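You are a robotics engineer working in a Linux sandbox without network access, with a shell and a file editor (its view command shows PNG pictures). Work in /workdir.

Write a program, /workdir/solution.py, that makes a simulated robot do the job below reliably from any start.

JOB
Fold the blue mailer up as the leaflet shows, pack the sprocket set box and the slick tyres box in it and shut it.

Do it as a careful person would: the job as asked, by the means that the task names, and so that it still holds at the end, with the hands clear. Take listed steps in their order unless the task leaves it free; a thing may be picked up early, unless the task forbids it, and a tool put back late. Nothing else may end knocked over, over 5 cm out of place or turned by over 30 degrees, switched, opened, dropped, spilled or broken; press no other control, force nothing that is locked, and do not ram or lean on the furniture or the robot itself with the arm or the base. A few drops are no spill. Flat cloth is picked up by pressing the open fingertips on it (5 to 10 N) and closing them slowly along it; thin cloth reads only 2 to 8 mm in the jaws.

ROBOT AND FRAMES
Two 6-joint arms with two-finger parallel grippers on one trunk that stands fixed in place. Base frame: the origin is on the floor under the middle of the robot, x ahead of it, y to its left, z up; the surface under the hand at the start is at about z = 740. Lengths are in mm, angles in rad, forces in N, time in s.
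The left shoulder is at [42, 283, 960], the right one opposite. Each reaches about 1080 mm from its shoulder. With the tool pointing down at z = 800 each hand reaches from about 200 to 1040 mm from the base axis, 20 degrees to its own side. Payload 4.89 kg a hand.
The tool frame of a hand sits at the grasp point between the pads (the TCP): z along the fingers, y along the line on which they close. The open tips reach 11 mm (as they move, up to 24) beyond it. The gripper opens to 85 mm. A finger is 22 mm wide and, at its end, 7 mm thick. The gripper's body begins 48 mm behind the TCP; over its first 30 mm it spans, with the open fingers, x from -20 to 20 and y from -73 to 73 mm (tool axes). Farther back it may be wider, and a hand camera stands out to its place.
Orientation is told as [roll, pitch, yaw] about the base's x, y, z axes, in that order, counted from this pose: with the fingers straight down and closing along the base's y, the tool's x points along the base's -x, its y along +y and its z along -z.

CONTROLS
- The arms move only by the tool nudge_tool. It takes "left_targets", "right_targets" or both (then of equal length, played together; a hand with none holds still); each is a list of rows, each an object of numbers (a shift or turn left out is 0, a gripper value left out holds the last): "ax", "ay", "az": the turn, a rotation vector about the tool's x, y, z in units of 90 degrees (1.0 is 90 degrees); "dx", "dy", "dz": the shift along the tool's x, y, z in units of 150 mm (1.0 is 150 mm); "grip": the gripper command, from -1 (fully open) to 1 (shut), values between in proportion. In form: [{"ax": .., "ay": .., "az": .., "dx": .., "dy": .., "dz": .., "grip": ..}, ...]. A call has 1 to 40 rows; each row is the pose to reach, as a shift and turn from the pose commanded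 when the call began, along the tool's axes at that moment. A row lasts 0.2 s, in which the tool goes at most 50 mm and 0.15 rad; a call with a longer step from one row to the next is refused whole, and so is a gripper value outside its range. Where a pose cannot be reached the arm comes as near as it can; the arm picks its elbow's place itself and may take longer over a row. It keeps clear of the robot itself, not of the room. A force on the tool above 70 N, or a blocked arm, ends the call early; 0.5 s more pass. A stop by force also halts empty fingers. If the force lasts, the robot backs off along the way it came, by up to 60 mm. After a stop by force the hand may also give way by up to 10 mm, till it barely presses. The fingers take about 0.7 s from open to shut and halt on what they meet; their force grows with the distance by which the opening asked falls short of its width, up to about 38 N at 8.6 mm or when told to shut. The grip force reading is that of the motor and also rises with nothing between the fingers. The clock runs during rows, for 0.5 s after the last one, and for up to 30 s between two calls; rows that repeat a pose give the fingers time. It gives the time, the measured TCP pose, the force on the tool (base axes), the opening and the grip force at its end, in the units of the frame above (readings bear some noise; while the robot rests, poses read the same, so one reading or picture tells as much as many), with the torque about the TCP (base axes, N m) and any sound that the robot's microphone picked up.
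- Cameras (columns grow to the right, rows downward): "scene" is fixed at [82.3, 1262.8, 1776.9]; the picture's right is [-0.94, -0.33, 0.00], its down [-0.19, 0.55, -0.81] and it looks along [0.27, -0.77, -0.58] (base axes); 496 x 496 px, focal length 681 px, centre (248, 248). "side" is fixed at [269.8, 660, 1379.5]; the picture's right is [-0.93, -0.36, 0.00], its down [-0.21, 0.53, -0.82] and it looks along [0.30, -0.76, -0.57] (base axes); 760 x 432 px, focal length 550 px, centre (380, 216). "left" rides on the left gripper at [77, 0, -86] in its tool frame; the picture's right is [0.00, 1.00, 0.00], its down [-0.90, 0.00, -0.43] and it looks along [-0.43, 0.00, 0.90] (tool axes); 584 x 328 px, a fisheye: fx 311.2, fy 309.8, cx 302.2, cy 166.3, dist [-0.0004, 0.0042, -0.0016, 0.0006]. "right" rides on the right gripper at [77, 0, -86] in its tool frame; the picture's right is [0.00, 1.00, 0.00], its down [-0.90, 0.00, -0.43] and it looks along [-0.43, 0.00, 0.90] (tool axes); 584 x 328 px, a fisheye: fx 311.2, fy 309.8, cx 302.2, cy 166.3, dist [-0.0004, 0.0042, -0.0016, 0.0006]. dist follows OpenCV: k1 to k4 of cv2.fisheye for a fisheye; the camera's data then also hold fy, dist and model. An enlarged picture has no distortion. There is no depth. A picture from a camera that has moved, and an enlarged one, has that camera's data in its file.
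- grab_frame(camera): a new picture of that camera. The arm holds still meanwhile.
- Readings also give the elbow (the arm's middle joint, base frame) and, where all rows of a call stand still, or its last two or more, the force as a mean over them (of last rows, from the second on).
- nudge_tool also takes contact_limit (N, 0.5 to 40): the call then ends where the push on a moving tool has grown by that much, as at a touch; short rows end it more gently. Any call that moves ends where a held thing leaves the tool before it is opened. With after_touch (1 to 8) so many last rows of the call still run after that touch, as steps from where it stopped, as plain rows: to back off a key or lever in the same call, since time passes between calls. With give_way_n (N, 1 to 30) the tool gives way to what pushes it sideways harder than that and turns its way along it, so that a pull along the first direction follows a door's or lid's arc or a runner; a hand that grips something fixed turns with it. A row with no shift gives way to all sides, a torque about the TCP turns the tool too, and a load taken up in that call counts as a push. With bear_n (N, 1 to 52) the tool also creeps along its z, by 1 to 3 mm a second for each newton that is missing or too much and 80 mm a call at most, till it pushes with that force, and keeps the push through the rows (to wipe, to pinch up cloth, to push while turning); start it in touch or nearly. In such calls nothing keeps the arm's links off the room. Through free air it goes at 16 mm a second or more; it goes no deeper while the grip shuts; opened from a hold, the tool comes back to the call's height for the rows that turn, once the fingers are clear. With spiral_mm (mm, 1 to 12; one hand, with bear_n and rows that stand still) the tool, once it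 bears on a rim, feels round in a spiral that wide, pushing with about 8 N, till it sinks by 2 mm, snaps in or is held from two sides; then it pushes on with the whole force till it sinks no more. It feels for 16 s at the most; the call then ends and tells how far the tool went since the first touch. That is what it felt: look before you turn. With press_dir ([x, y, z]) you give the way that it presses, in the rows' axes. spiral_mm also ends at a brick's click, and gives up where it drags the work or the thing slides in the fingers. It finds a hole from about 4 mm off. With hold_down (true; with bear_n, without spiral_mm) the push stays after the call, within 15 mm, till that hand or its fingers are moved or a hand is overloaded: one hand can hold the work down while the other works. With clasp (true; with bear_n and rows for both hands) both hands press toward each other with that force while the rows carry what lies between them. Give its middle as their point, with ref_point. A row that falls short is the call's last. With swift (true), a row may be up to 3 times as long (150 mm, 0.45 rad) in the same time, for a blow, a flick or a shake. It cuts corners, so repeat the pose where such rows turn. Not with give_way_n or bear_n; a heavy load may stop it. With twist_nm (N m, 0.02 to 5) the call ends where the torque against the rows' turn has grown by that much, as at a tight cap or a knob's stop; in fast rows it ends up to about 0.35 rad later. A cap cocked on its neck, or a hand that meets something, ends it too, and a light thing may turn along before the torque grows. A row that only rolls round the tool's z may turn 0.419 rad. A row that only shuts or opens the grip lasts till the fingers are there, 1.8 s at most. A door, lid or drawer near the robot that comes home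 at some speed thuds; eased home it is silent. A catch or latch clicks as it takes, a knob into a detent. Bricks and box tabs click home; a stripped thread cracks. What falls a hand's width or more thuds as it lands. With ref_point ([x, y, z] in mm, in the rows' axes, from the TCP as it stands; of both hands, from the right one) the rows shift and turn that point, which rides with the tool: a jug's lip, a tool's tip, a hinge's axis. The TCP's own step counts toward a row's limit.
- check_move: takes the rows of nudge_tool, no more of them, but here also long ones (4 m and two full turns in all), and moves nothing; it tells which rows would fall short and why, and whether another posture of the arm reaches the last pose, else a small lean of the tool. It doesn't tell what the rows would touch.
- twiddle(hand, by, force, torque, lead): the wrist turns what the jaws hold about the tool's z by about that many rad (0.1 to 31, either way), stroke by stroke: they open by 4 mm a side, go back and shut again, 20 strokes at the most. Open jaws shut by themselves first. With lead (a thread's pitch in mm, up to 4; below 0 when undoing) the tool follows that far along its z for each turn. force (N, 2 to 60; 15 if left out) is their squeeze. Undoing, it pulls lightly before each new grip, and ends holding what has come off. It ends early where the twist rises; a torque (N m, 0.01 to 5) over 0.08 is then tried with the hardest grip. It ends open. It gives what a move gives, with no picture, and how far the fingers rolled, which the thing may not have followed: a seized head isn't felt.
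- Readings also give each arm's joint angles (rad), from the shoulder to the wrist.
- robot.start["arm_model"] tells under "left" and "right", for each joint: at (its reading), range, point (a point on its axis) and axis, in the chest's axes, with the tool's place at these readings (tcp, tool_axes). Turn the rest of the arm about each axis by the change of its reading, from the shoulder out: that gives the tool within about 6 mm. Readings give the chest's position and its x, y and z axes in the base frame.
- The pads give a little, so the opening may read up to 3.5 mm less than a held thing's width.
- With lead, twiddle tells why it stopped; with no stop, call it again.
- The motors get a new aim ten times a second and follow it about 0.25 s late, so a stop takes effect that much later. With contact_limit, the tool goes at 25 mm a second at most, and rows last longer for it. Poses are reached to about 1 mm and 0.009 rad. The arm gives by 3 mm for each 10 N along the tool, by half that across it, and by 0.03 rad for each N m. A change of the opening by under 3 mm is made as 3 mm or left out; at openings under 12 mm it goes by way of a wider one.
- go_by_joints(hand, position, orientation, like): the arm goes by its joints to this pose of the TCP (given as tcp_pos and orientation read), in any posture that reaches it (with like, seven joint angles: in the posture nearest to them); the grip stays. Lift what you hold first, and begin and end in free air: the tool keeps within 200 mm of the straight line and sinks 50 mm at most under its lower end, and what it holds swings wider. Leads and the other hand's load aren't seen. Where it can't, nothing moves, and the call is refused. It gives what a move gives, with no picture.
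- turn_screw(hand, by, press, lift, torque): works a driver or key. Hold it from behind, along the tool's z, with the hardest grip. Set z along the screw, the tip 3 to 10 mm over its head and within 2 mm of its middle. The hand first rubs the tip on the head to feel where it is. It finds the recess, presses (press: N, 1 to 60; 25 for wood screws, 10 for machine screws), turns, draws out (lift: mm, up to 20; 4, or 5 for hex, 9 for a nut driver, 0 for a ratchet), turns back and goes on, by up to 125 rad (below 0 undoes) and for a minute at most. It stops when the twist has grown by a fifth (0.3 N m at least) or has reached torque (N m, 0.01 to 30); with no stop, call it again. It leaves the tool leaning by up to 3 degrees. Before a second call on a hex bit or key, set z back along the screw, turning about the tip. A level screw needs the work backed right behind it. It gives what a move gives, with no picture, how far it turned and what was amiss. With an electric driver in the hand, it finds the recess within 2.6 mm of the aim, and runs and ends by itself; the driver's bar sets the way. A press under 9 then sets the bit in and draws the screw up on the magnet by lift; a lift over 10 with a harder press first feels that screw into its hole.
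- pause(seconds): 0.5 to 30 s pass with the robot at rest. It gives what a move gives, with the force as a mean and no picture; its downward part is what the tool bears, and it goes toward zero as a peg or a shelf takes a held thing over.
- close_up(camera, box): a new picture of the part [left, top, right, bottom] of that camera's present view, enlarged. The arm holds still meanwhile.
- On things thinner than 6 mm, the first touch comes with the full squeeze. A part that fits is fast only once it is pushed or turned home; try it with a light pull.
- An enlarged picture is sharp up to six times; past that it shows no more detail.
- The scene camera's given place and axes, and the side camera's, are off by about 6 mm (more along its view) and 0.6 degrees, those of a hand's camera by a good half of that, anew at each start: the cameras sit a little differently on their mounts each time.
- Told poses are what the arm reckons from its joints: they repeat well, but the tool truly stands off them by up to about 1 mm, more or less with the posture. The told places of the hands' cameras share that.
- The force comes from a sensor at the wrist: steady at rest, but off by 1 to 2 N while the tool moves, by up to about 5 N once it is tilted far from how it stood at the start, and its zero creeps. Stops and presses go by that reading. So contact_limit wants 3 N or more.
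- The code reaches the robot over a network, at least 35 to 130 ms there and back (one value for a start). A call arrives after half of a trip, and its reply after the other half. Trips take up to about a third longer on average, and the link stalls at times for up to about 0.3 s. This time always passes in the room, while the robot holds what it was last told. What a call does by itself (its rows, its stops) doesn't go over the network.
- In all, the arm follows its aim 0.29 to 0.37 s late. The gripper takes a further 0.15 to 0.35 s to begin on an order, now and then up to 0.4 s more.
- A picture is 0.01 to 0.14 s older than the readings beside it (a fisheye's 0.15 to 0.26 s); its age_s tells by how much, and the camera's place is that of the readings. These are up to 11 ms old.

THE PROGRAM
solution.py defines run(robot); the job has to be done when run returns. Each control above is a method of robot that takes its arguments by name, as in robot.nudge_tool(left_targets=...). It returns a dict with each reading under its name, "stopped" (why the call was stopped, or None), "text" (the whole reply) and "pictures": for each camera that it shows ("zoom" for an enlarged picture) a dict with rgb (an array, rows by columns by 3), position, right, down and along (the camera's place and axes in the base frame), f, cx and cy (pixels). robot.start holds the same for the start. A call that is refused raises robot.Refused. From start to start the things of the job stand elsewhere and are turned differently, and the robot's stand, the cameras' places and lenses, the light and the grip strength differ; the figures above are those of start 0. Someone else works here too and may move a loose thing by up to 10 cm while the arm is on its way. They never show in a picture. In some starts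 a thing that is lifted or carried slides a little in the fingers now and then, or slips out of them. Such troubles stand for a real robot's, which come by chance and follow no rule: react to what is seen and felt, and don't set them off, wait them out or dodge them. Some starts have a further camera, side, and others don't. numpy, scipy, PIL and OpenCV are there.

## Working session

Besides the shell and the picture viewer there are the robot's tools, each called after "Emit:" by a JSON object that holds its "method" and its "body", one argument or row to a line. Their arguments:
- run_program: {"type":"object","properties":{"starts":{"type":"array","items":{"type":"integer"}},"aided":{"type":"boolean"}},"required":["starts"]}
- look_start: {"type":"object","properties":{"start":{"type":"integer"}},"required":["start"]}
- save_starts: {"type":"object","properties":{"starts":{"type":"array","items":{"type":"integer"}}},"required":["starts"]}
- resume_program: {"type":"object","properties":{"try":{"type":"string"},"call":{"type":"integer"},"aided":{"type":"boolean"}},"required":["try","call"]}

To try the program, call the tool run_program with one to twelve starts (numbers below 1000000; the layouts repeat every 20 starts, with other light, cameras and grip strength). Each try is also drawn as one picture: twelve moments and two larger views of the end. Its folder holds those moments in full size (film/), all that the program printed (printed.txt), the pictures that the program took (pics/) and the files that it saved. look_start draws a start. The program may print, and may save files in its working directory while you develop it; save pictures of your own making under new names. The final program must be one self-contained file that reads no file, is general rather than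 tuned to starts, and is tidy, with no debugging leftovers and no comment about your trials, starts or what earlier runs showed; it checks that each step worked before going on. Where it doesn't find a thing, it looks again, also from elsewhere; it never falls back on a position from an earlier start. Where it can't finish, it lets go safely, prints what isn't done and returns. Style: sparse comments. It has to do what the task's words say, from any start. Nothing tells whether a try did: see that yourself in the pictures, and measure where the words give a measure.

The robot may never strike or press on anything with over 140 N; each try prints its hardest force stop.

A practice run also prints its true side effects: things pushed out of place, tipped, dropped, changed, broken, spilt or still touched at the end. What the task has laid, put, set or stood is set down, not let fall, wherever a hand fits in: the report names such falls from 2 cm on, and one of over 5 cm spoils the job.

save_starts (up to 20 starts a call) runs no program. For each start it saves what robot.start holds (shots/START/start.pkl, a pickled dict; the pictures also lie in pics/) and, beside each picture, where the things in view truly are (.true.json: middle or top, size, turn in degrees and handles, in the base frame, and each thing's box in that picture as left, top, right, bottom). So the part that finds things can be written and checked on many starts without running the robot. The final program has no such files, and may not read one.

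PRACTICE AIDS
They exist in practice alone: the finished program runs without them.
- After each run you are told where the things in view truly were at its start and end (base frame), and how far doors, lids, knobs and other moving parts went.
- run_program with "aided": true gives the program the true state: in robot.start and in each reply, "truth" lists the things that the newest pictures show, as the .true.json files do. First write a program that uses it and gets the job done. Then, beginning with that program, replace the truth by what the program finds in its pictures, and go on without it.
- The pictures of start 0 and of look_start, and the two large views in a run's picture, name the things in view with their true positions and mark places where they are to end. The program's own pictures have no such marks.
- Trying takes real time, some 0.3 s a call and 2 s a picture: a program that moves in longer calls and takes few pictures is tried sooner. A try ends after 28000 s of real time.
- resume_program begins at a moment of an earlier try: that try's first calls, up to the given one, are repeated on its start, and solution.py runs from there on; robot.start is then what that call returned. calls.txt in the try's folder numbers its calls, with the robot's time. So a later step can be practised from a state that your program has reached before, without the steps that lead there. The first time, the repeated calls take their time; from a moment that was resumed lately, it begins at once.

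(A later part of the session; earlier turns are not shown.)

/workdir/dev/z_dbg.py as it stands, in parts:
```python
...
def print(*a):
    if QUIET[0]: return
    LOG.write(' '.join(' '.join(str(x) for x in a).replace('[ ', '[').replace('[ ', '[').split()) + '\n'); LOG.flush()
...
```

View /workdir/tmp/sheet.png

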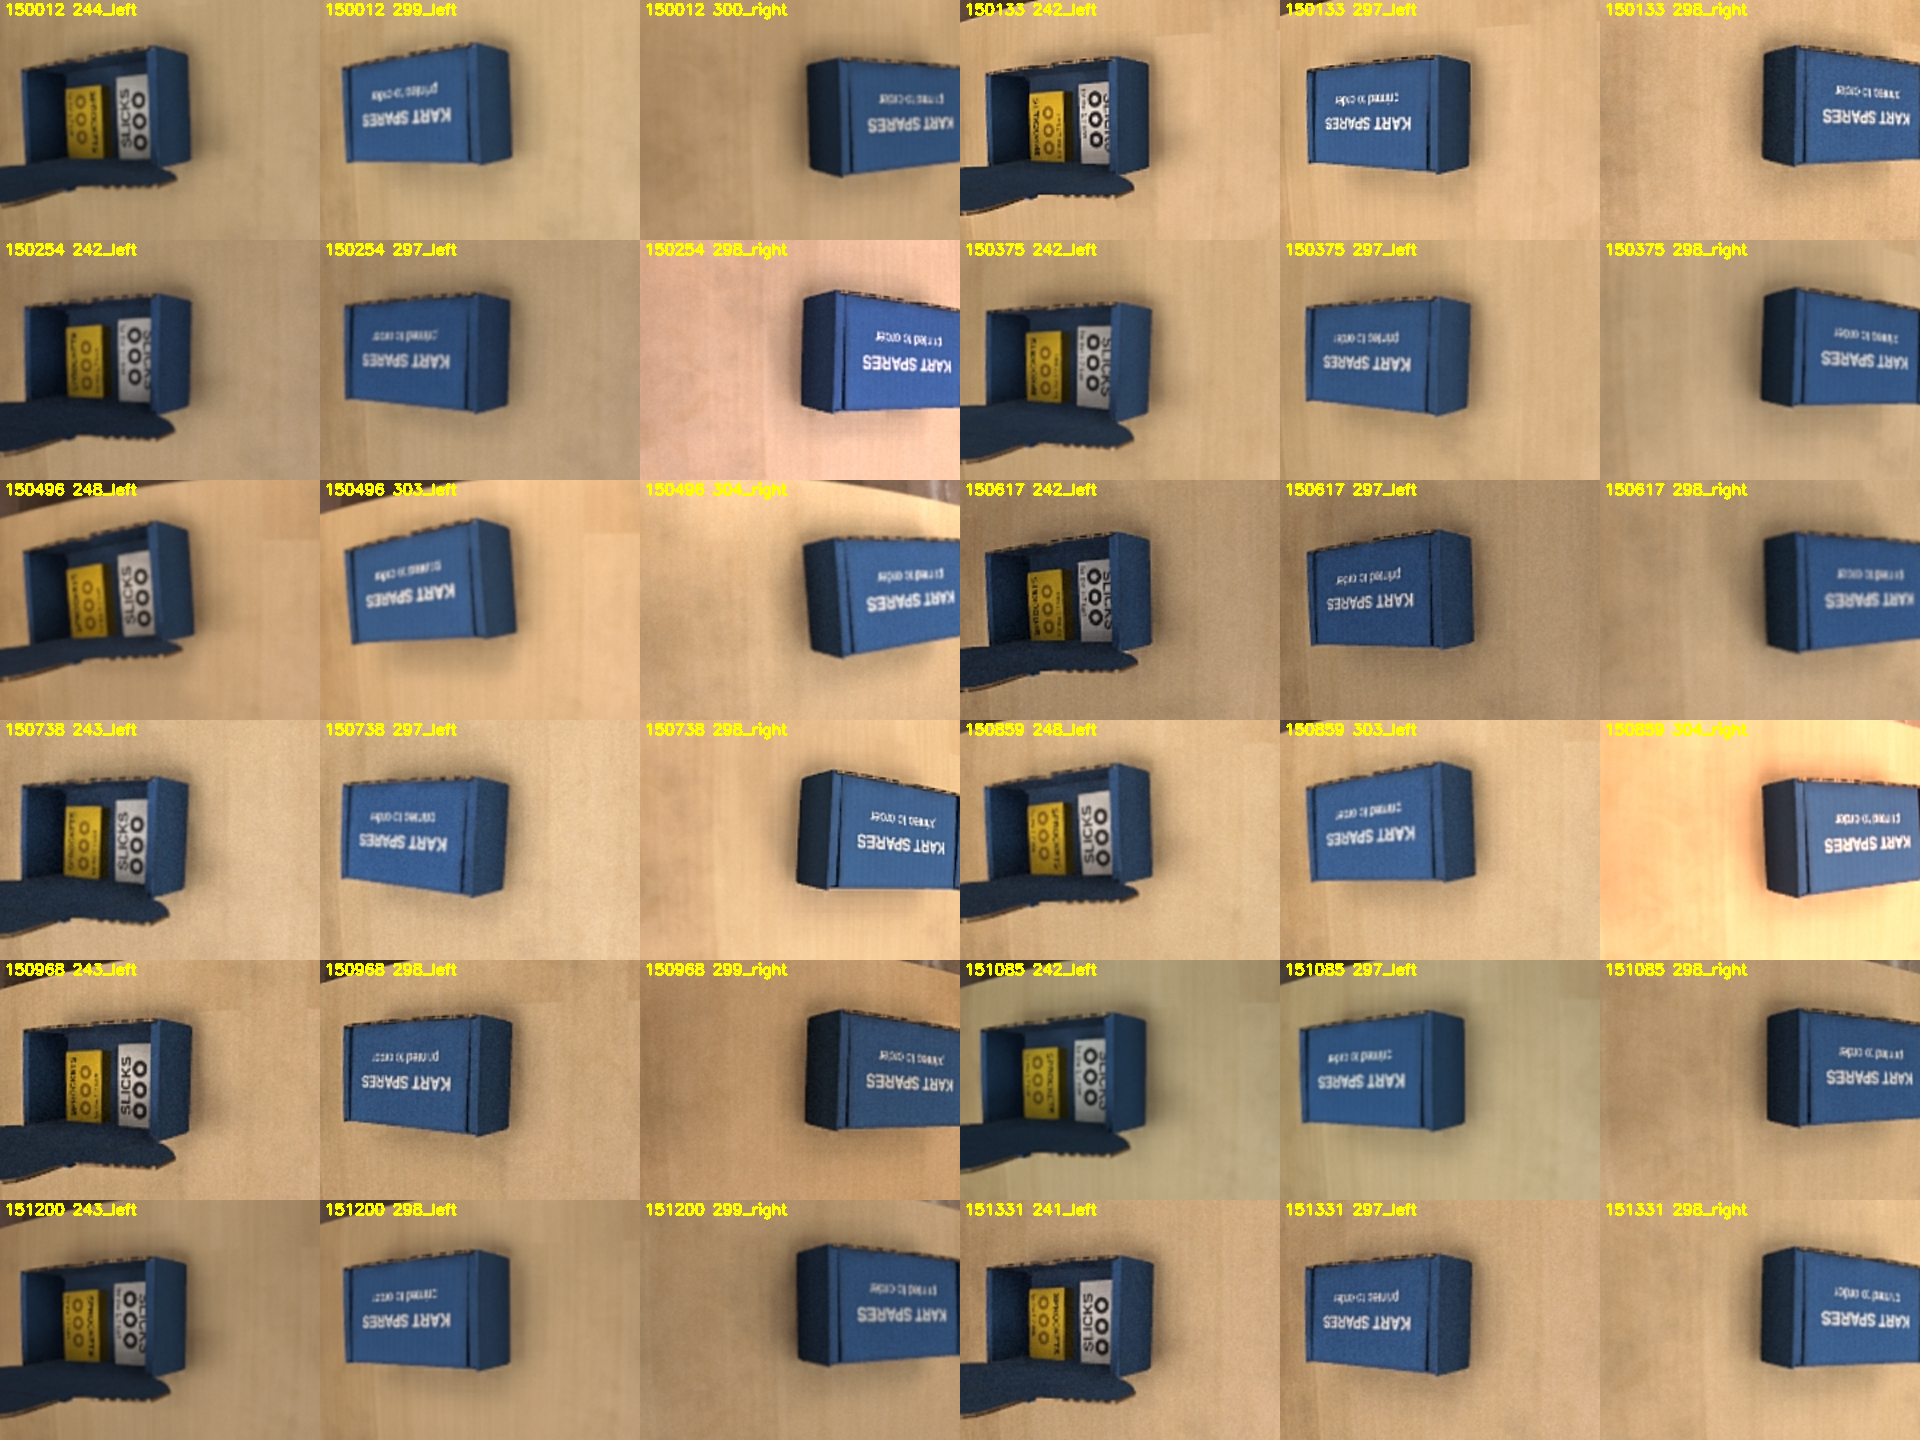

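```bash
cd /workdir; cmp solution.py dev/final_059.py && wc -l solution.py; grep -n '#' solution.py; grep -n "print(\|open(\|import \|truth" solution.py; python3 -m pyflakes solution.py 2>&1 | head; python3 - <<'E'
import ast,re
t=open('/workdir/solution.py').read()
for n in ast.walk(ast.parse(t)):
    if isinstance(n,ast.FunctionDef) and len(re.findall(r'\b'+n.name+r'\b',t))<2: print('unused',n.name)
print(max(map(len,t.split('\n'))))
E
```

```text
1123 solution.py
10:TIP = 24.0          # shut fingertips beyond the TCP
11:UPRIGHT = 5         # lean of the hand that packs a box, in degrees
579:    # A back ear drags its wall upright, so the knuckles swerve round the wing above it.
862:    beside, above = vec(s * 175, -20, z + 98), place + W * 93       # clear of the wall even if the box sags in the jaws
1:import re
2:import numpy as np
3:import cv2
4:from scipy.spatial import cKDTree
5:from scipy.spatial.transform import Rotation
204:                print(f'The {h} hand could not draw back: {trouble}')
999:    def footprint(self, name):
1038:        points = np.vstack([self.footprint(name) for name in BOXES])
1053:                print(f'{what}: {trouble}')
1068:            return room((a.footprint(name) - a.origin) @ a.axes) > -10
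1120:        print('The mailer is folded, packed and shut.')
1123:        print(f"Stopped: {reason}. Not done: {', '.join(what for what, _ in stages)}.")
python3.13: No module named pyflakes
unused run
138
```

Emit:
{"method": "run_program", "body": {
  "starts": [170001,170122,170243,170364,170486,170607,170729,170850,170968,171085,171212,171336]
}}

```text
start 170001: the program ran to its end; ended at 549 s after 256 calls; force stops 0; side effects: none; picture: runs/060_start170001/film.png
truly, at the start (base frame, mm): blue mailer middle [550.0, -61.0, 741.0], turned -54.0 degrees; sprocket set box middle [548.0, 304.0, 749.0], turned 30.0 degrees; blue mailer inside top [553.0, -58.0, 743.0], turned -54.0 degrees; slick tyres box middle [570.0, -358.0, 749.0], turned -126.0 degrees; blue mailer left lid wing middle [627.0, 113.0, 741.0], turned to 0.0 degrees (shut 90.0, open 0.0); blue mailer left back ear middle [555.0, 70.0, 741.0], turned to 0.0 degrees (shut 90.0, open 0.0); blue mailer lid middle [683.0, 36.0, 741.0], turned to -0.0 degrees (shut 90.0, open 0.0); blue mailer tuck flap middle [745.0, 82.0, 741.0], turned to -0.0 degrees (shut 90.0, open 0.0); blue mailer right front ear middle [545.0, -192.0, 741.0], turned to -0.0 degrees (shut 90.0, open 0.0); blue mailer right inner wall middle [658.0, -209.0, 741.0], turned to -0.0 degrees (shut 90.0, open 0.0); blue mailer back wall middle [617.0, -12.0, 741.0], turned to -0.0 degrees (shut 90.0, open 0.0); blue mailer right wall top middle [638.0, -182.0, 741.0], turned to -0.0 degrees (shut 90.0, open 0.0); blue mailer left wall top middle [462.0, 60.0, 741.0], turned to -0.0 degrees (shut 90.0, open 0.0); blue mailer left outer wall middle [482.0, 32.0, 741.0], turned to -0.0 degrees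 (shut 90.0, open 0.0); blue mailer left inner wall middle [442.0, 88.0, 741.0], turned to -0.0 degrees (shut 90.0, open 0.0); blue mailer right outer wall middle [618.0, -154.0, 741.0], turned to -0.0 degrees (shut 90.0, open 0.0)
truly, at the end (base frame, mm): blue mailer middle [511.0, -47.0, 741.0], turned -90.0 degrees; sprocket set box middle [521.0, -83.0, 752.0], turned 0.0 degrees; blue mailer inside top [515.0, -47.0, 743.0], turned -90.0 degrees; slick tyres box middle [518.0, -13.0, 752.0], turned -179.0 degrees; blue mailer right wall top middle [511.0, -128.0, 804.0], turned to 94.1 degrees (shut 90.0, open 0.0); blue mailer left wall top middle [510.0, 33.0, 804.0], turned to 93.1 degrees (shut 90.0, open 0.0); blue mailer right back ear middle [539.0, -127.0, 771.0], turned to 89.8 degrees (shut 90.0, open 0.0); blue mailer right outer wall middle [511.0, -131.0, 773.0], turned to 89.6 degrees (shut 90.0, open 0.0); blue mailer right lid wing middle [512.0, -118.0, 779.0], turned to 94.0 degrees (shut 90.0, open 0.0); blue mailer left back ear middle [539.0, 33.0, 771.0], turned to 89.5 degrees (shut 90.0, open 0.0); blue mailer left outer wall middle [510.0, 36.0, 773.0], turned to 89.6 degrees (shut 90.0, open 0.0); blue mailer left lid wing middle [512.0, 23.0, 779.0], turned to 92.7 degrees (shut 90.0, open 0.0); blue mailer right inner wall middle [511.0, -124.0, 773.0], turned to 85.2 degrees (shut 90.0, open 0.0); blue mailer left inner wall middle [510.0, 29.0, 773.0], turned to 86.2 degrees (shut 90.0, open 0.0); blue mailer right front ear middle [482.0, -128.0, 772.0], turned to 89.8 degrees (shut 90.0, open 0.0); blue mailer left front ear middle [481.0, 33.0, 772.0], turned to 89.4 degrees (shut 90.0, open 0.0)
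truly, parts that move: blue mailer left lid wing turns from 90 (shut) to 0 (open) degrees: 0 at the start, -0.1 to 160.2 on the way, 92.7 at the end; blue mailer left back ear turns from 90 (shut) to 0 (open) degrees: 0 at the start, -18.1 to 152.5 on the way, 89.5 at the end; blue mailer lid turns from 90 (shut) to 0 (open) degrees: -0 at the start, -5.2 to 91.5 on the way, 91.4 at the end; blue mailer tuck flap turns from 90 (shut) to 0 (open) degrees: -0 at the start, -0 to 119.7 on the way, 88.2 at the end; blue mailer right front ear turns from 90 (shut) to 0 (open) degrees: -0 at the start, -41.4 to 159.2 on the way, 89.8 at the end; blue mailer right inner wall turns from 90 (shut) to 0 (open) degrees: -0 at the start, -0 to 109.4 on the way, 85.2 at the end; blue mailer back wall turns from 90 (shut) to 0 (open) degrees: -0 at the start, -0 to 144.5 on the way, 89.4 at the end; blue mailer right wall top turns from 90 (shut) to 0 (open) degrees: -0 at the start, -1.4 to 97.6 on the way, 94.1 at the end
The mailer is folded, packed and shut.

start 170122: the program ran to its end; ended at 560 s after 255 calls; force stops 0; side effects: none; picture: runs/060_start170122/film.png
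truly, at the start (base frame, mm): blue mailer middle [433.0, -8.0, 741.0], turned -147.0 degrees; sprocket set box middle [471.0, 252.0, 749.0], turned 11.0 degrees; blue mailer inside top [435.0, -11.0, 743.0], turned -147.0 degrees; slick tyres box middle [507.0, -419.0, 749.0], turned 58.0 degrees; blue mailer tuck flap middle [563.0, -212.0, 741.0], turned to -0.0 degrees (shut 90.0, open 0.0); blue mailer lid middle [521.0, -147.0, 741.0], turned to -0.0 degrees (shut 90.0, open 0.0); blue mailer right lid wing middle [441.0, -198.0, 741.0], turned to 0.0 degrees (shut 90.0, open 0.0); blue mailer left front ear middle [475.0, 116.0, 741.0], turned to -0.0 degrees (shut 90.0, open 0.0); blue mailer left inner wall middle [588.0, 91.0, 741.0], turned to -0.0 degrees (shut 90.0, open 0.0); blue mailer left lid wing middle [601.0, -96.0, 741.0], turned to 0.0 degrees (shut 90.0, open 0.0); blue mailer left wall top middle [559.0, 73.0, 741.0], turned to -0.0 degrees (shut 90.0, open 0.0); blue mailer left outer wall middle [530.0, 54.0, 741.0], turned to -0.0 degrees (shut 90.0, open 0.0); blue mailer back wall middle [478.0, -78.0, 741.0], turned to -0.0 degrees (shut 90.0, open 0.0); blue mailer right back ear middle [390.0, -132.0, 741.0], turned to 0.0 degrees (shut 90.0, open 0.0); blue mailer front wall middle [388.0, 62.0, 741.0], turned to 0.0 degrees (shut 90.0, open 0.0); blue mailer left back ear middle [563.0, -22.0, 741.0], turned to 0.0 degrees (shut 90.0, open 0.0)
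truly, at the end (base frame, mm): blue mailer middle [419.0, -15.0, 741.0], turned -94.0 degrees; sprocket set box middle [427.0, -50.0, 752.0], turned -3.0 degrees; blue mailer inside top [423.0, -15.0, 743.0], turned -94.0 degrees; slick tyres box middle [428.0, 19.0, 752.0], turned -2.0 degrees; blue mailer left wall top middle [424.0, 65.0, 804.0], turned to 93.8 degrees (shut 90.0, open 0.0); blue mailer right wall top middle [413.0, -95.0, 804.0], turned to 93.9 degrees (shut 90.0, open 0.0); blue mailer right back ear middle [442.0, -96.0, 771.0], turned to 89.5 degrees (shut 90.0, open 0.0); blue mailer left outer wall middle [424.0, 69.0, 773.0], turned to 89.6 degrees (shut 90.0, open 0.0); blue mailer left back ear middle [452.0, 63.0, 771.0], turned to 89.5 degrees (shut 90.0, open 0.0); blue mailer left lid wing middle [425.0, 56.0, 779.0], turned to 92.6 degrees (shut 90.0, open 0.0); blue mailer right outer wall middle [413.0, -98.0, 773.0], turned to 89.6 degrees (shut 90.0, open 0.0); blue mailer right lid wing middle [415.0, -85.0, 779.0], turned to 93.5 degrees (shut 90.0, open 0.0); blue mailer left inner wall middle [424.0, 62.0, 773.0], turned to 85.6 degrees (shut 90.0, open 0.0); blue mailer right inner wall middle [414.0, -91.0, 773.0], turned to 85.5 degrees (shut 90.0, open 0.0); blue mailer left front ear middle [395.0, 67.0, 772.0], turned to 89.6 degrees (shut 90.0, open 0.0); blue mailer right front ear middle [384.0, -93.0, 772.0], turned to 89.4 degrees (shut 90.0, open 0.0)
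truly, parts that move: blue mailer tuck flap turns from 90 (shut) to 0 (open) degrees: -0 at the start, -0 to 124.6 on the way, 88.2 at the end; blue mailer lid turns from 90 (shut) to 0 (open) degrees: -0 at the start, -5.1 to 91.5 on the way, 91.4 at the end; blue mailer right lid wing turns from 90 (shut) to 0 (open) degrees: 0 at the start, -0.5 to 160.8 on the way, 93.5 at the end; blue mailer left front ear turns from 90 (shut) to 0 (open) degrees: -0 at the start, -41.1 to 157.2 on the way, 89.6 at the end; blue mailer left inner wall turns from 90 (shut) to 0 (open) degrees: -0 at the start, -0 to 108.9 on the way, 85.6 at the end; blue mailer left lid wing turns from 90 (shut) to 0 (open) degrees: 0 at the start, 0 to 160 on the way, 92.6 at the end; blue mailer left wall top turns from 90 (shut) to 0 (open) degrees: -0 at the start, -1.5 to 98 on the way, 93.8 at the end; blue mailer left outer wall turns from 90 (shut) to 0 (open) degrees: -0 at the start, -0 to 90.4 on the way, 89.6 at the end
The mailer is folded, packed and shut.

start 170243: the program ran to its end; ended at 561 s after 255 calls; force stops 0; side effects: none; picture: runs/060_start170243/film.png
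truly, at the start (base frame, mm): blue mailer middle [460.0, 57.0, 741.0], turned -100.0 degrees; sprocket set box middle [528.0, 359.0, 749.0], turned 138.0 degrees; blue mailer inside top [464.0, 56.0, 743.0], turned -100.0 degrees; slick tyres box middle [587.0, -302.0, 749.0], turned -169.0 degrees; blue mailer right back ear middle [523.0, -58.0, 741.0], turned to 0.0 degrees (shut 90.0, open 0.0); blue mailer right lid wing middle [606.0, -64.0, 741.0], turned to 0.0 degrees (shut 90.0, open 0.0); blue mailer right inner wall middle [429.0, -124.0, 741.0], turned to -0.0 degrees (shut 90.0, open 0.0); blue mailer right wall top middle [435.0, -91.0, 741.0], turned to -0.0 degrees (shut 90.0, open 0.0); blue mailer right outer wall middle [441.0, -57.0, 741.0], turned to -0.0 degrees (shut 90.0, open 0.0); blue mailer back wall middle [542.0, 43.0, 741.0], turned to -0.0 degrees (shut 90.0, open 0.0); blue mailer lid middle [622.0, 29.0, 741.0], turned to -0.0 degrees (shut 90.0, open 0.0); blue mailer left inner wall middle [491.0, 238.0, 741.0], turned to -0.0 degrees (shut 90.0, open 0.0); blue mailer right front ear middle [362.0, -31.0, 741.0], turned to -0.0 degrees (shut 90.0, open 0.0); blue mailer tuck flap middle [699.0, 16.0, 741.0], turned to -0.0 degrees (shut 90.0, open 0.0); blue mailer left wall top middle [485.0, 205.0, 741.0], turned to -0.0 degrees (shut 90.0, open 0.0); blue mailer left outer wall middle [479.0, 170.0, 741.0], turned to -0.0 degrees (shut 90.0, open 0.0)
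truly, at the end (base frame, mm): blue mailer middle [448.0, 1.0, 741.0], turned -91.0 degrees; sprocket set box middle [458.0, -35.0, 752.0], turned 180.0 degrees; blue mailer inside top [452.0, 1.0, 743.0], turned -91.0 degrees; slick tyres box middle [456.0, 35.0, 752.0], turned 179.0 degrees; blue mailer left wall top middle [449.0, 81.0, 804.0], turned to 94.0 degrees (shut 90.0, open 0.0); blue mailer right wall top middle [447.0, -79.0, 804.0], turned to 92.9 degrees (shut 90.0, open 0.0); blue mailer left back ear middle [477.0, 81.0, 771.0], turned to 89.9 degrees (shut 90.0, open 0.0); blue mailer right back ear middle [476.0, -79.0, 771.0], turned to 89.5 degrees (shut 90.0, open 0.0); blue mailer left outer wall middle [449.0, 85.0, 773.0], turned to 89.6 degrees (shut 90.0, open 0.0); blue mailer right outer wall middle [447.0, -82.0, 773.0], turned to 89.6 degrees (shut 90.0, open 0.0); blue mailer left lid wing middle [451.0, 71.0, 779.0], turned to 94.3 degrees (shut 90.0, open 0.0); blue mailer right lid wing middle [449.0, -70.0, 779.0], turned to 93.4 degrees (shut 90.0, open 0.0); blue mailer left inner wall middle [449.0, 77.0, 773.0], turned to 85.3 degrees (shut 90.0, open 0.0); blue mailer right inner wall middle [447.0, -75.0, 774.0], turned to 86.4 degrees (shut 90.0, open 0.0); blue mailer left front ear middle [420.0, 81.0, 772.0], turned to 89.7 degrees (shut 90.0, open 0.0); blue mailer right front ear middle [418.0, -79.0, 772.0], turned to 89.4 degrees (shut 90.0, open 0.0)
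truly, parts that move: blue mailer right back ear turns from 90 (shut) to 0 (open) degrees: 0 at the start, -18.8 to 147.6 on the way, 89.5 at the end; blue mailer right lid wing turns from 90 (shut) to 0 (open) degrees: 0 at the start, -0.2 to 160.9 on the way, 93.4 at the end; blue mailer right inner wall turns from 90 (shut) to 0 (open) degrees: -0 at the start, -0 to 108.9 on the way, 86.4 at the end; blue mailer right wall top turns from 90 (shut) to 0 (open) degrees: -0 at the start, -0 to 98.3 on the way, 92.9 at the end; blue mailer right outer wall turns from 90 (shut) to 0 (open) degrees: -0 at the start, -0 to 90.4 on the way, 89.6 at the end; blue mailer back wall turns from 90 (shut) to 0 (open) degrees: -0 at the start, -0 to 144.8 on the way, 89.4 at the end; blue mailer lid turns from 90 (shut) to 0 (open) degrees: -0 at the start, -5.3 to 91.5 on the way, 91.4 at the end; blue mailer left inner wall turns from 90 (shut) to 0 (open) degrees: -0 at the start, -0 to 110.2 on the way, 85.3 at the end
The mailer is folded, packed and shut.

start 170364: the program ran to its end; ended at 550 s after 259 calls; force stops 0; side effects: none; picture: runs/060_start170364/film.png
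truly, at the start (base frame, mm): blue mailer middle [547.0, -3.0, 741.0], turned -89.0 degrees; sprocket set box middle [643.0, 288.0, 749.0], turned 131.0 degrees; blue mailer inside top [551.0, -3.0, 743.0], turned -89.0 degrees; slick tyres box middle [682.0, -243.0, 749.0], turned -27.0 degrees; blue mailer right inner wall middle [550.0, -187.0, 741.0], turned to -0.0 degrees (shut 90.0, open 0.0); blue mailer right wall top middle [549.0, -153.0, 741.0], turned to -0.0 degrees (shut 90.0, open 0.0); blue mailer right outer wall middle [549.0, -118.0, 741.0], turned to -0.0 degrees (shut 90.0, open 0.0); blue mailer left inner wall middle [544.0, 181.0, 741.0], turned to -0.0 degrees (shut 90.0, open 0.0); blue mailer right back ear middle [630.0, -104.0, 741.0], turned to 0.0 degrees (shut 90.0, open 0.0); blue mailer left wall top middle [545.0, 147.0, 741.0], turned to -0.0 degrees (shut 90.0, open 0.0); blue mailer right front ear middle [467.0, -107.0, 741.0], turned to -0.0 degrees (shut 90.0, open 0.0); blue mailer left outer wall middle [545.0, 112.0, 741.0], turned to -0.0 degrees (shut 90.0, open 0.0); blue mailer left back ear middle [627.0, 101.0, 741.0], turned to 0.0 degrees (shut 90.0, open 0.0); blue mailer right lid wing middle [713.0, -95.0, 741.0], turned to 0.0 degrees (shut 90.0, open 0.0); blue mailer left lid wing middle [710.0, 95.0, 741.0], turned to 0.0 degrees (shut 90.0, open 0.0); blue mailer left front ear middle [464.0, 98.0, 741.0], turned to -0.0 degrees (shut 90.0, open 0.0)
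truly, at the end (base frame, mm): blue mailer middle [514.0, 18.0, 741.0], turned -89.0 degrees; sprocket set box middle [526.0, -18.0, 752.0], turned -178.0 degrees; blue mailer inside top [518.0, 18.0, 743.0], turned -89.0 degrees; slick tyres box middle [521.0, 52.0, 752.0], turned 2.0 degrees; blue mailer left wall top middle [512.0, 98.0, 804.0], turned to 92.9 degrees (shut 90.0, open 0.0); blue mailer right wall top middle [516.0, -62.0, 804.0], turned to 94.0 degrees (shut 90.0, open 0.0); blue mailer left back ear middle [540.0, 99.0, 771.0], turned to 89.5 degrees (shut 90.0, open 0.0); blue mailer left outer wall middle [512.0, 102.0, 773.0], turned to 89.6 degrees (shut 90.0, open 0.0); blue mailer right outer wall middle [516.0, -65.0, 773.0], turned to 89.6 degrees (shut 90.0, open 0.0); blue mailer right back ear middle [544.0, -61.0, 771.0], turned to 89.9 degrees (shut 90.0, open 0.0); blue mailer left lid wing middle [514.0, 89.0, 779.0], turned to 92.7 degrees (shut 90.0, open 0.0); blue mailer right lid wing middle [517.0, -52.0, 779.0], turned to 93.8 degrees (shut 90.0, open 0.0); blue mailer left inner wall middle [512.0, 94.0, 774.0], turned to 86.4 degrees (shut 90.0, open 0.0); blue mailer right inner wall middle [516.0, -58.0, 773.0], turned to 85.3 degrees (shut 90.0, open 0.0); blue mailer right front ear middle [487.0, -63.0, 772.0], turned to 89.8 degrees (shut 90.0, open 0.0); blue mailer left front ear middle [483.0, 97.0, 772.0], turned to 89.4 degrees (shut 90.0, open 0.0)
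truly, parts that move: blue mailer right inner wall turns from 90 (shut) to 0 (open) degrees: -0 at the start, -0 to 110.6 on the way, 85.3 at the end; blue mailer right wall top turns from 90 (shut) to 0 (open) degrees: -0 at the start, -1.3 to 97.8 on the way, 94 at the end; blue mailer right outer wall turns from 90 (shut) to 0 (open) degrees: -0 at the start, -0.1 to 90.5 on the way, 89.6 at the end; blue mailer left inner wall turns from 90 (shut) to 0 (open) degrees: -0 at the start, -0 to 110.8 on the way, 86.4 at the end; blue mailer right back ear turns from 90 (shut) to 0 (open) degrees: 0 at the start, -17.2 to 160.4 on the way, 89.9 at the end; blue mailer left wall top turns from 90 (shut) to 0 (open) degrees: -0 at the start, -0 to 98.5 on the way, 92.9 at the end; blue mailer right front ear turns from 90 (shut) to 0 (open) degrees: -0 at the start, -36.2 to 158 on the way, 89.8 at the end; blue mailer left outer wall turns from 90 (shut) to 0 (open) degrees: -0 at the start, -0 to 90.4 on the way, 89.6 at the end
The mailer is folded, packed and shut.

start 170486: the program ran to its end; ended at 540 s after 255 calls; force stops 0; side effects: none; picture: runs/060_start170486/film.png
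truly, at the start (base frame, mm): blue mailer middle [582.0, -36.0, 741.0], turned -106.0 degrees; sprocket set box middle [617.0, 267.0, 749.0], turned 63.0 degrees; blue mailer inside top [585.0, -37.0, 743.0], turned -106.0 degrees; slick tyres box middle [609.0, -387.0, 749.0], turned 21.0 degrees; blue mailer right inner wall middle [531.0, -213.0, 741.0], turned to -0.0 degrees (shut 90.0, open 0.0); blue mailer right wall top middle [540.0, -180.0, 741.0], turned to -0.0 degrees (shut 90.0, open 0.0); blue mailer right outer wall middle [550.0, -147.0, 741.0], turned to -0.0 degrees (shut 90.0, open 0.0); blue mailer right back ear middle [632.0, -157.0, 741.0], turned to 0.0 degrees (shut 90.0, open 0.0); blue mailer right lid wing middle [713.0, -173.0, 741.0], turned to 0.0 degrees (shut 90.0, open 0.0); blue mailer right front ear middle [475.0, -112.0, 741.0], turned to -0.0 degrees (shut 90.0, open 0.0); blue mailer left inner wall middle [633.0, 140.0, 741.0], turned to -0.0 degrees (shut 90.0, open 0.0); blue mailer left wall top middle [623.0, 108.0, 741.0], turned to -0.0 degrees (shut 90.0, open 0.0); blue mailer left outer wall middle [614.0, 74.0, 741.0], turned to -0.0 degrees (shut 90.0, open 0.0); blue mailer left front ear middle [532.0, 85.0, 741.0], turned to -0.0 degrees (shut 90.0, open 0.0); blue mailer back wall middle [662.0, -59.0, 741.0], turned to -0.0 degrees (shut 90.0, open 0.0); blue mailer left back ear middle [688.0, 40.0, 741.0], turned to 0.0 degrees (shut 90.0, open 0.0)
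truly, at the end (base frame, mm): blue mailer middle [537.0, -30.0, 741.0], turned -91.0 degrees; sprocket set box middle [547.0, -66.0, 752.0], turned 0.0 degrees; blue mailer inside top [541.0, -30.0, 743.0], turned -91.0 degrees; slick tyres box middle [546.0, 4.0, 752.0], turned -1.0 degrees; blue mailer right wall top middle [536.0, -111.0, 804.0], turned to 93.5 degrees (shut 90.0, open 0.0); blue mailer left wall top middle [539.0, 50.0, 804.0], turned to 94.1 degrees (shut 90.0, open 0.0); blue mailer right back ear middle [564.0, -111.0, 771.0], turned to 89.5 degrees (shut 90.0, open 0.0); blue mailer right outer wall middle [536.0, -114.0, 773.0], turned to 89.6 degrees (shut 90.0, open 0.0); blue mailer left back ear middle [567.0, 49.0, 771.0], turned to 89.6 degrees (shut 90.0, open 0.0); blue mailer left outer wall middle [539.0, 53.0, 773.0], turned to 89.6 degrees (shut 90.0, open 0.0); blue mailer right lid wing middle [538.0, -101.0, 779.0], turned to 93.5 degrees (shut 90.0, open 0.0); blue mailer left lid wing middle [540.0, 40.0, 779.0], turned to 92.9 degrees (shut 90.0, open 0.0); blue mailer right inner wall middle [536.0, -107.0, 773.0], turned to 85.9 degrees (shut 90.0, open 0.0); blue mailer left inner wall middle [539.0, 46.0, 773.0], turned to 85.3 degrees (shut 90.0, open 0.0); blue mailer left front ear middle [509.0, 50.0, 772.0], turned to 89.6 degrees (shut 90.0, open 0.0); blue mailer right front ear middle [507.0, -110.0, 772.0], turned to 89.4 degrees (shut 90.0, open 0.0)
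truly, parts that move: blue mailer right inner wall turns from 90 (shut) to 0 (open) degrees: -0 at the start, -0 to 110.1 on the way, 85.9 at the end; blue mailer right wall top turns from 90 (shut) to 0 (open) degrees: -0 at the start, -0 to 98.4 on the way, 93.5 at the end; blue mailer right outer wall turns from 90 (shut) to 0 (open) degrees: -0 at the start, -0 to 90.4 on the way, 89.6 at the end; blue mailer right back ear turns from 90 (shut) to 0 (open) degrees: 0 at the start, -18.2 to 152.6 on the way, 89.5 at the end; blue mailer right lid wing turns from 90 (shut) to 0 (open) degrees: 0 at the start, -0.1 to 161 on the way, 93.5 at the end; blue mailer right front ear turns from 90 (shut) to 0 (open) degrees: -0 at the start, -39.8 to 157.5 on the way, 89.4 at the end; blue mailer left inner wall turns from 90 (shut) to 0 (open) degrees: -0 at the start, -0 to 110.3 on the way, 85.3 at the end; blue mailer left wall top turns from 90 (shut) to 0 (open) degrees: -0 at the start, -1.5 to 97.8 on the way, 94.1 at the end
The mailer is folded, packed and shut.

start 170607: the program ran to its end; ended at 571 s after 267 calls; force stops 0; side effects: none; picture: runs/060_start170607/film.png
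truly, at the start (base frame, mm): blue mailer middle [479.0, 65.0, 741.0], turned -67.0 degrees; sprocket set box middle [546.0, 364.0, 749.0], turned -58.0 degrees; blue mailer inside top [483.0, 67.0, 743.0], turned -67.0 degrees; slick tyres box middle [547.0, -229.0, 749.0], turned 112.0 degrees; blue mailer left lid wing middle [595.0, 216.0, 741.0], turned to 0.0 degrees (shut 90.0, open 0.0); blue mailer right inner wall middle [550.0, -105.0, 741.0], turned to -0.0 degrees (shut 90.0, open 0.0); blue mailer left inner wall middle [409.0, 235.0, 741.0], turned to -0.0 degrees (shut 90.0, open 0.0); blue mailer left back ear middle [515.0, 191.0, 741.0], turned to 0.0 degrees (shut 90.0, open 0.0); blue mailer right wall top middle [537.0, -73.0, 741.0], turned to -0.0 degrees (shut 90.0, open 0.0); blue mailer left wall top middle [422.0, 203.0, 741.0], turned to -0.0 degrees (shut 90.0, open 0.0); blue mailer right back ear middle [594.0, 2.0, 741.0], turned to 0.0 degrees (shut 90.0, open 0.0); blue mailer right outer wall middle [524.0, -41.0, 741.0], turned to -0.0 degrees (shut 90.0, open 0.0); blue mailer left outer wall middle [435.0, 171.0, 741.0], turned to -0.0 degrees (shut 90.0, open 0.0); blue mailer right lid wing middle [668.0, 41.0, 741.0], turned to 0.0 degrees (shut 90.0, open 0.0); blue mailer right front ear middle [444.0, -61.0, 741.0], turned to -0.0 degrees (shut 90.0, open 0.0); blue mailer lid middle [631.0, 128.0, 741.0], turned to -0.0 degrees (shut 90.0, open 0.0)
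truly, at the end (base frame, mm): blue mailer middle [467.0, 71.0, 741.0], turned -92.0 degrees; sprocket set box middle [476.0, 34.0, 752.0], turned -1.0 degrees; blue mailer inside top [471.0, 70.0, 743.0], turned -92.0 degrees; slick tyres box middle [475.0, 104.0, 752.0], turned 179.0 degrees; blue mailer left wall top middle [469.0, 151.0, 804.0], turned to 94.0 degrees (shut 90.0, open 0.0); blue mailer right wall top middle [465.0, -10.0, 804.0], turned to 93.9 degrees (shut 90.0, open 0.0); blue mailer right back ear middle [493.0, -10.0, 771.0], turned to 90.0 degrees (shut 90.0, open 0.0); blue mailer left outer wall middle [469.0, 154.0, 773.0], turned to 89.6 degrees (shut 90.0, open 0.0); blue mailer left back ear middle [497.0, 150.0, 771.0], turned to 89.5 degrees (shut 90.0, open 0.0); blue mailer right outer wall middle [464.0, -13.0, 773.0], turned to 89.6 degrees (shut 90.0, open 0.0); blue mailer right lid wing middle [466.0, -1.0, 779.0], turned to 91.7 degrees (shut 90.0, open 0.0); blue mailer left lid wing middle [470.0, 141.0, 779.0], turned to 93.3 degrees (shut 90.0, open 0.0); blue mailer left inner wall middle [469.0, 147.0, 773.0], turned to 85.3 degrees (shut 90.0, open 0.0); blue mailer right inner wall middle [465.0, -6.0, 773.0], turned to 85.4 degrees (shut 90.0, open 0.0); blue mailer left front ear middle [440.0, 151.0, 772.0], turned to 89.4 degrees (shut 90.0, open 0.0); blue mailer right front ear middle [435.0, -9.0, 772.0], turned to 89.9 degrees (shut 90.0, open 0.0)
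truly, parts that move: blue mailer left lid wing turns from 90 (shut) to 0 (open) degrees: 0 at the start, -0.1 to 161.1 on the way, 93.3 at the end; blue mailer right inner wall turns from 90 (shut) to 0 (open) degrees: -0 at the start, -0 to 109.4 on the way, 85.4 at the end; blue mailer left inner wall turns from 90 (shut) to 0 (open) degrees: -0 at the start, -0 to 107 on the way, 85.3 at the end; blue mailer left back ear turns from 90 (shut) to 0 (open) degrees: 0 at the start, -16.5 to 151.6 on the way, 89.5 at the end; blue mailer right wall top turns from 90 (shut) to 0 (open) degrees: -0 at the start, -1.1 to 98.1 on the way, 93.9 at the end; blue mailer left wall top turns from 90 (shut) to 0 (open) degrees: -0 at the start, -0 to 98.5 on the way, 94 at the end; blue mailer right back ear turns from 90 (shut) to 0 (open) degrees: 0 at the start, -16.5 to 160.7 on the way, 90 at the end; blue mailer right outer wall turns from 90 (shut) to 0 (open) degrees: -0 at the start, -0 to 90.5 on the way, 89.6 at the end
Packing the sprocket set box: the left hand does not hold the sprocket set box as it should
The mailer is folded, packed and shut.

start 170729: the program ran to its end; ended at 549 s after 255 calls; force stops 0; side effects: none; picture: runs/060_start170729/film.png
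truly, at the start (base frame, mm): blue mailer middle [417.0, 36.0, 741.0], turned -96.0 degrees; sprocket set box middle [529.0, 348.0, 749.0], turned 32.0 degrees; blue mailer inside top [421.0, 36.0, 743.0], turned -96.0 degrees; slick tyres box middle [518.0, -338.0, 749.0], turned -150.0 degrees; blue mailer left lid wing middle [590.0, 114.0, 741.0], turned to 0.0 degrees (shut 90.0, open 0.0); blue mailer left back ear middle [508.0, 130.0, 741.0], turned to 0.0 degrees (shut 90.0, open 0.0); blue mailer left inner wall middle [435.0, 219.0, 741.0], turned to -0.0 degrees (shut 90.0, open 0.0); blue mailer left wall top middle [432.0, 186.0, 741.0], turned to -0.0 degrees (shut 90.0, open 0.0); blue mailer left outer wall middle [428.0, 151.0, 741.0], turned to -0.0 degrees (shut 90.0, open 0.0); blue mailer lid middle [580.0, 20.0, 741.0], turned to -0.0 degrees (shut 90.0, open 0.0); blue mailer tuck flap middle [658.0, 12.0, 741.0], turned to -0.0 degrees (shut 90.0, open 0.0); blue mailer back wall middle [500.0, 28.0, 741.0], turned to -0.0 degrees (shut 90.0, open 0.0); mailer leaflet middle [837.0, -64.0, 873.0], turned -92.0 degrees; blue mailer right lid wing middle [571.0, -75.0, 741.0], turned to 0.0 degrees (shut 90.0, open 0.0); blue mailer left front ear middle [346.0, 147.0, 741.0], turned to -0.0 degrees (shut 90.0, open 0.0); blue mailer right back ear middle [488.0, -74.0, 741.0], turned to 0.0 degrees (shut 90.0, open 0.0)
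truly, at the end (base frame, mm): blue mailer middle [408.0, -1.0, 741.0], turned -91.0 degrees; sprocket set box middle [418.0, -36.0, 752.0], turned -1.0 degrees; blue mailer inside top [412.0, -1.0, 743.0], turned -91.0 degrees; slick tyres box middle [416.0, 34.0, 752.0], turned 179.0 degrees; blue mailer left wall top middle [410.0, 80.0, 804.0], turned to 94.1 degrees (shut 90.0, open 0.0); blue mailer right wall top middle [406.0, -81.0, 804.0], turned to 93.4 degrees (shut 90.0, open 0.0); blue mailer right back ear middle [435.0, -81.0, 771.0], turned to 89.5 degrees (shut 90.0, open 0.0); blue mailer left back ear middle [438.0, 79.0, 771.0], turned to 89.6 degrees (shut 90.0, open 0.0); blue mailer left outer wall middle [410.0, 83.0, 773.0], turned to 89.6 degrees (shut 90.0, open 0.0); blue mailer right outer wall middle [406.0, -84.0, 773.0], turned to 89.6 degrees (shut 90.0, open 0.0); blue mailer left lid wing middle [411.0, 70.0, 779.0], turned to 93.4 degrees (shut 90.0, open 0.0); blue mailer right lid wing middle [408.0, -71.0, 779.0], turned to 93.0 degrees (shut 90.0, open 0.0); blue mailer left inner wall middle [410.0, 76.0, 773.0], turned to 85.2 degrees (shut 90.0, open 0.0); blue mailer right inner wall middle [406.0, -77.0, 773.0], turned to 85.9 degrees (shut 90.0, open 0.0); blue mailer left front ear middle [381.0, 80.0, 772.0], turned to 89.7 degrees (shut 90.0, open 0.0); blue mailer right front ear middle [377.0, -80.0, 772.0], turned to 89.4 degrees (shut 90.0, open 0.0)
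truly, parts that move: blue mailer left lid wing turns from 90 (shut) to 0 (open) degrees: 0 at the start, -0.1 to 161.5 on the way, 93.4 at the end; blue mailer left back ear turns from 90 (shut) to 0 (open) degrees: 0 at the start, -16.2 to 158.9 on the way, 89.6 at the end; blue mailer left inner wall turns from 90 (shut) to 0 (open) degrees: -0 at the start, -0 to 108.6 on the way, 85.2 at the end; blue mailer left wall top turns from 90 (shut) to 0 (open) degrees: -0 at the start, -1 to 96.9 on the way, 94.1 at the end; blue mailer left outer wall turns from 90 (shut) to 0 (open) degrees: -0 at the start, -0 to 90.5 on the way, 89.6 at the end; blue mailer lid turns from 90 (shut) to 0 (open) degrees: -0 at the start, -4.6 to 91.5 on the way, 91.4 at the end; blue mailer tuck flap turns from 90 (shut) to 0 (open) degrees: -0 at the start, -0 to 122.5 on the way, 88.2 at the end; blue mailer back wall turns from 90 (shut) to 0 (open) degrees: -0 at the start, -0 to 143.7 on the way, 89.4 at the end
The mailer is folded, packed and shut.

start 170850: the program ran to its end; ended at 560 s after 255 calls; force stops 0; side effects: none; picture: runs/060_start170850/film.png
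truly, at the start (base frame, mm): blue mailer middle [585.0, -39.0, 741.0], turned -73.0 degrees; sprocket set box middle [637.0, 231.0, 749.0], turned -15.0 degrees; blue mailer inside top [589.0, -38.0, 743.0], turned -73.0 degrees; slick tyres box middle [688.0, -467.0, 749.0], turned 73.0 degrees; blue mailer left lid wing middle [714.0, 100.0, 741.0], turned to 0.0 degrees (shut 90.0, open 0.0); blue mailer left back ear middle [633.0, 83.0, 741.0], turned to 0.0 degrees (shut 90.0, open 0.0); blue mailer right front ear middle [536.0, -161.0, 741.0], turned to -0.0 degrees (shut 90.0, open 0.0); blue mailer left inner wall middle [531.0, 137.0, 741.0], turned to -0.0 degrees (shut 90.0, open 0.0); blue mailer right inner wall middle [638.0, -215.0, 741.0], turned to -0.0 degrees (shut 90.0, open 0.0); blue mailer right wall top middle [628.0, -182.0, 741.0], turned to -0.0 degrees (shut 90.0, open 0.0); blue mailer left wall top middle [541.0, 105.0, 741.0], turned to -0.0 degrees (shut 90.0, open 0.0); blue mailer right outer wall middle [618.0, -149.0, 741.0], turned to -0.0 degrees (shut 90.0, open 0.0); blue mailer left outer wall middle [551.0, 71.0, 741.0], turned to -0.0 degrees (shut 90.0, open 0.0); blue mailer lid middle [742.0, 9.0, 741.0], turned to -0.0 degrees (shut 90.0, open 0.0); blue mailer front wall middle [506.0, -63.0, 741.0], turned to 0.0 degrees (shut 90.0, open 0.0); blue mailer tuck flap middle [816.0, 31.0, 741.0], turned to -0.0 degrees (shut 90.0, open 0.0)
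truly, at the end (base frame, mm): blue mailer middle [559.0, -54.0, 741.0], turned -90.0 degrees; sprocket set box middle [570.0, -91.0, 752.0], turned 2.0 degrees; blue mailer inside top [563.0, -54.0, 743.0], turned -90.0 degrees; slick tyres box middle [566.0, -21.0, 752.0], turned 1.0 degrees; blue mailer left wall top middle [559.0, 26.0, 804.0], turned to 93.1 degrees (shut 90.0, open 0.0); blue mailer right wall top middle [560.0, -134.0, 804.0], turned to 94.1 degrees (shut 90.0, open 0.0); blue mailer left back ear middle [587.0, 26.0, 771.0], turned to 89.5 degrees (shut 90.0, open 0.0); blue mailer right back ear middle [588.0, -134.0, 771.0], turned to 89.5 degrees (shut 90.0, open 0.0); blue mailer right outer wall middle [560.0, -138.0, 773.0], turned to 89.6 degrees (shut 90.0, open 0.0); blue mailer left outer wall middle [559.0, 29.0, 773.0], turned to 89.6 degrees (shut 90.0, open 0.0); blue mailer left lid wing middle [560.0, 17.0, 779.0], turned to 93.3 degrees (shut 90.0, open 0.0); blue mailer right lid wing middle [561.0, -125.0, 779.0], turned to 93.2 degrees (shut 90.0, open 0.0); blue mailer left inner wall middle [559.0, 22.0, 773.0], turned to 86.2 degrees (shut 90.0, open 0.0); blue mailer right inner wall middle [560.0, -130.0, 773.0], turned to 85.2 degrees (shut 90.0, open 0.0); blue mailer right front ear middle [531.0, -134.0, 772.0], turned to 89.6 degrees (shut 90.0, open 0.0); blue mailer left front ear middle [529.0, 26.0, 772.0], turned to 89.4 degrees (shut 90.0, open 0.0)
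truly, parts that move: blue mailer left lid wing turns from 90 (shut) to 0 (open) degrees: 0 at the start, 0 to 160.9 on the way, 93.3 at the end; blue mailer left back ear turns from 90 (shut) to 0 (open) degrees: 0 at the start, -19.1 to 154.8 on the way, 89.5 at the end; blue mailer right front ear turns from 90 (shut) to 0 (open) degrees: -0 at the start, -43.6 to 157.6 on the way, 89.6 at the end; blue mailer left inner wall turns from 90 (shut) to 0 (open) degrees: -0 at the start, -0 to 108.5 on the way, 86.2 at the end; blue mailer right inner wall turns from 90 (shut) to 0 (open) degrees: -0 at the start, -0 to 109 on the way, 85.2 at the end; blue mailer right wall top turns from 90 (shut) to 0 (open) degrees: -0 at the start, -1.7 to 97.8 on the way, 94.1 at the end; blue mailer left wall top turns from 90 (shut) to 0 (open) degrees: -0 at the start, -0 to 98.4 on the way, 93.1 at the end; blue mailer right outer wall turns from 90 (shut) to 0 (open) degrees: -0 at the start, -0.1 to 90.4 on the way, 89.6 at the end
The mailer is folded, packed and shut.

start 170968: the program ran to its end; ended at 536 s after 256 calls; force stops 0; side effects: none; picture: runs/060_start170968/film.png
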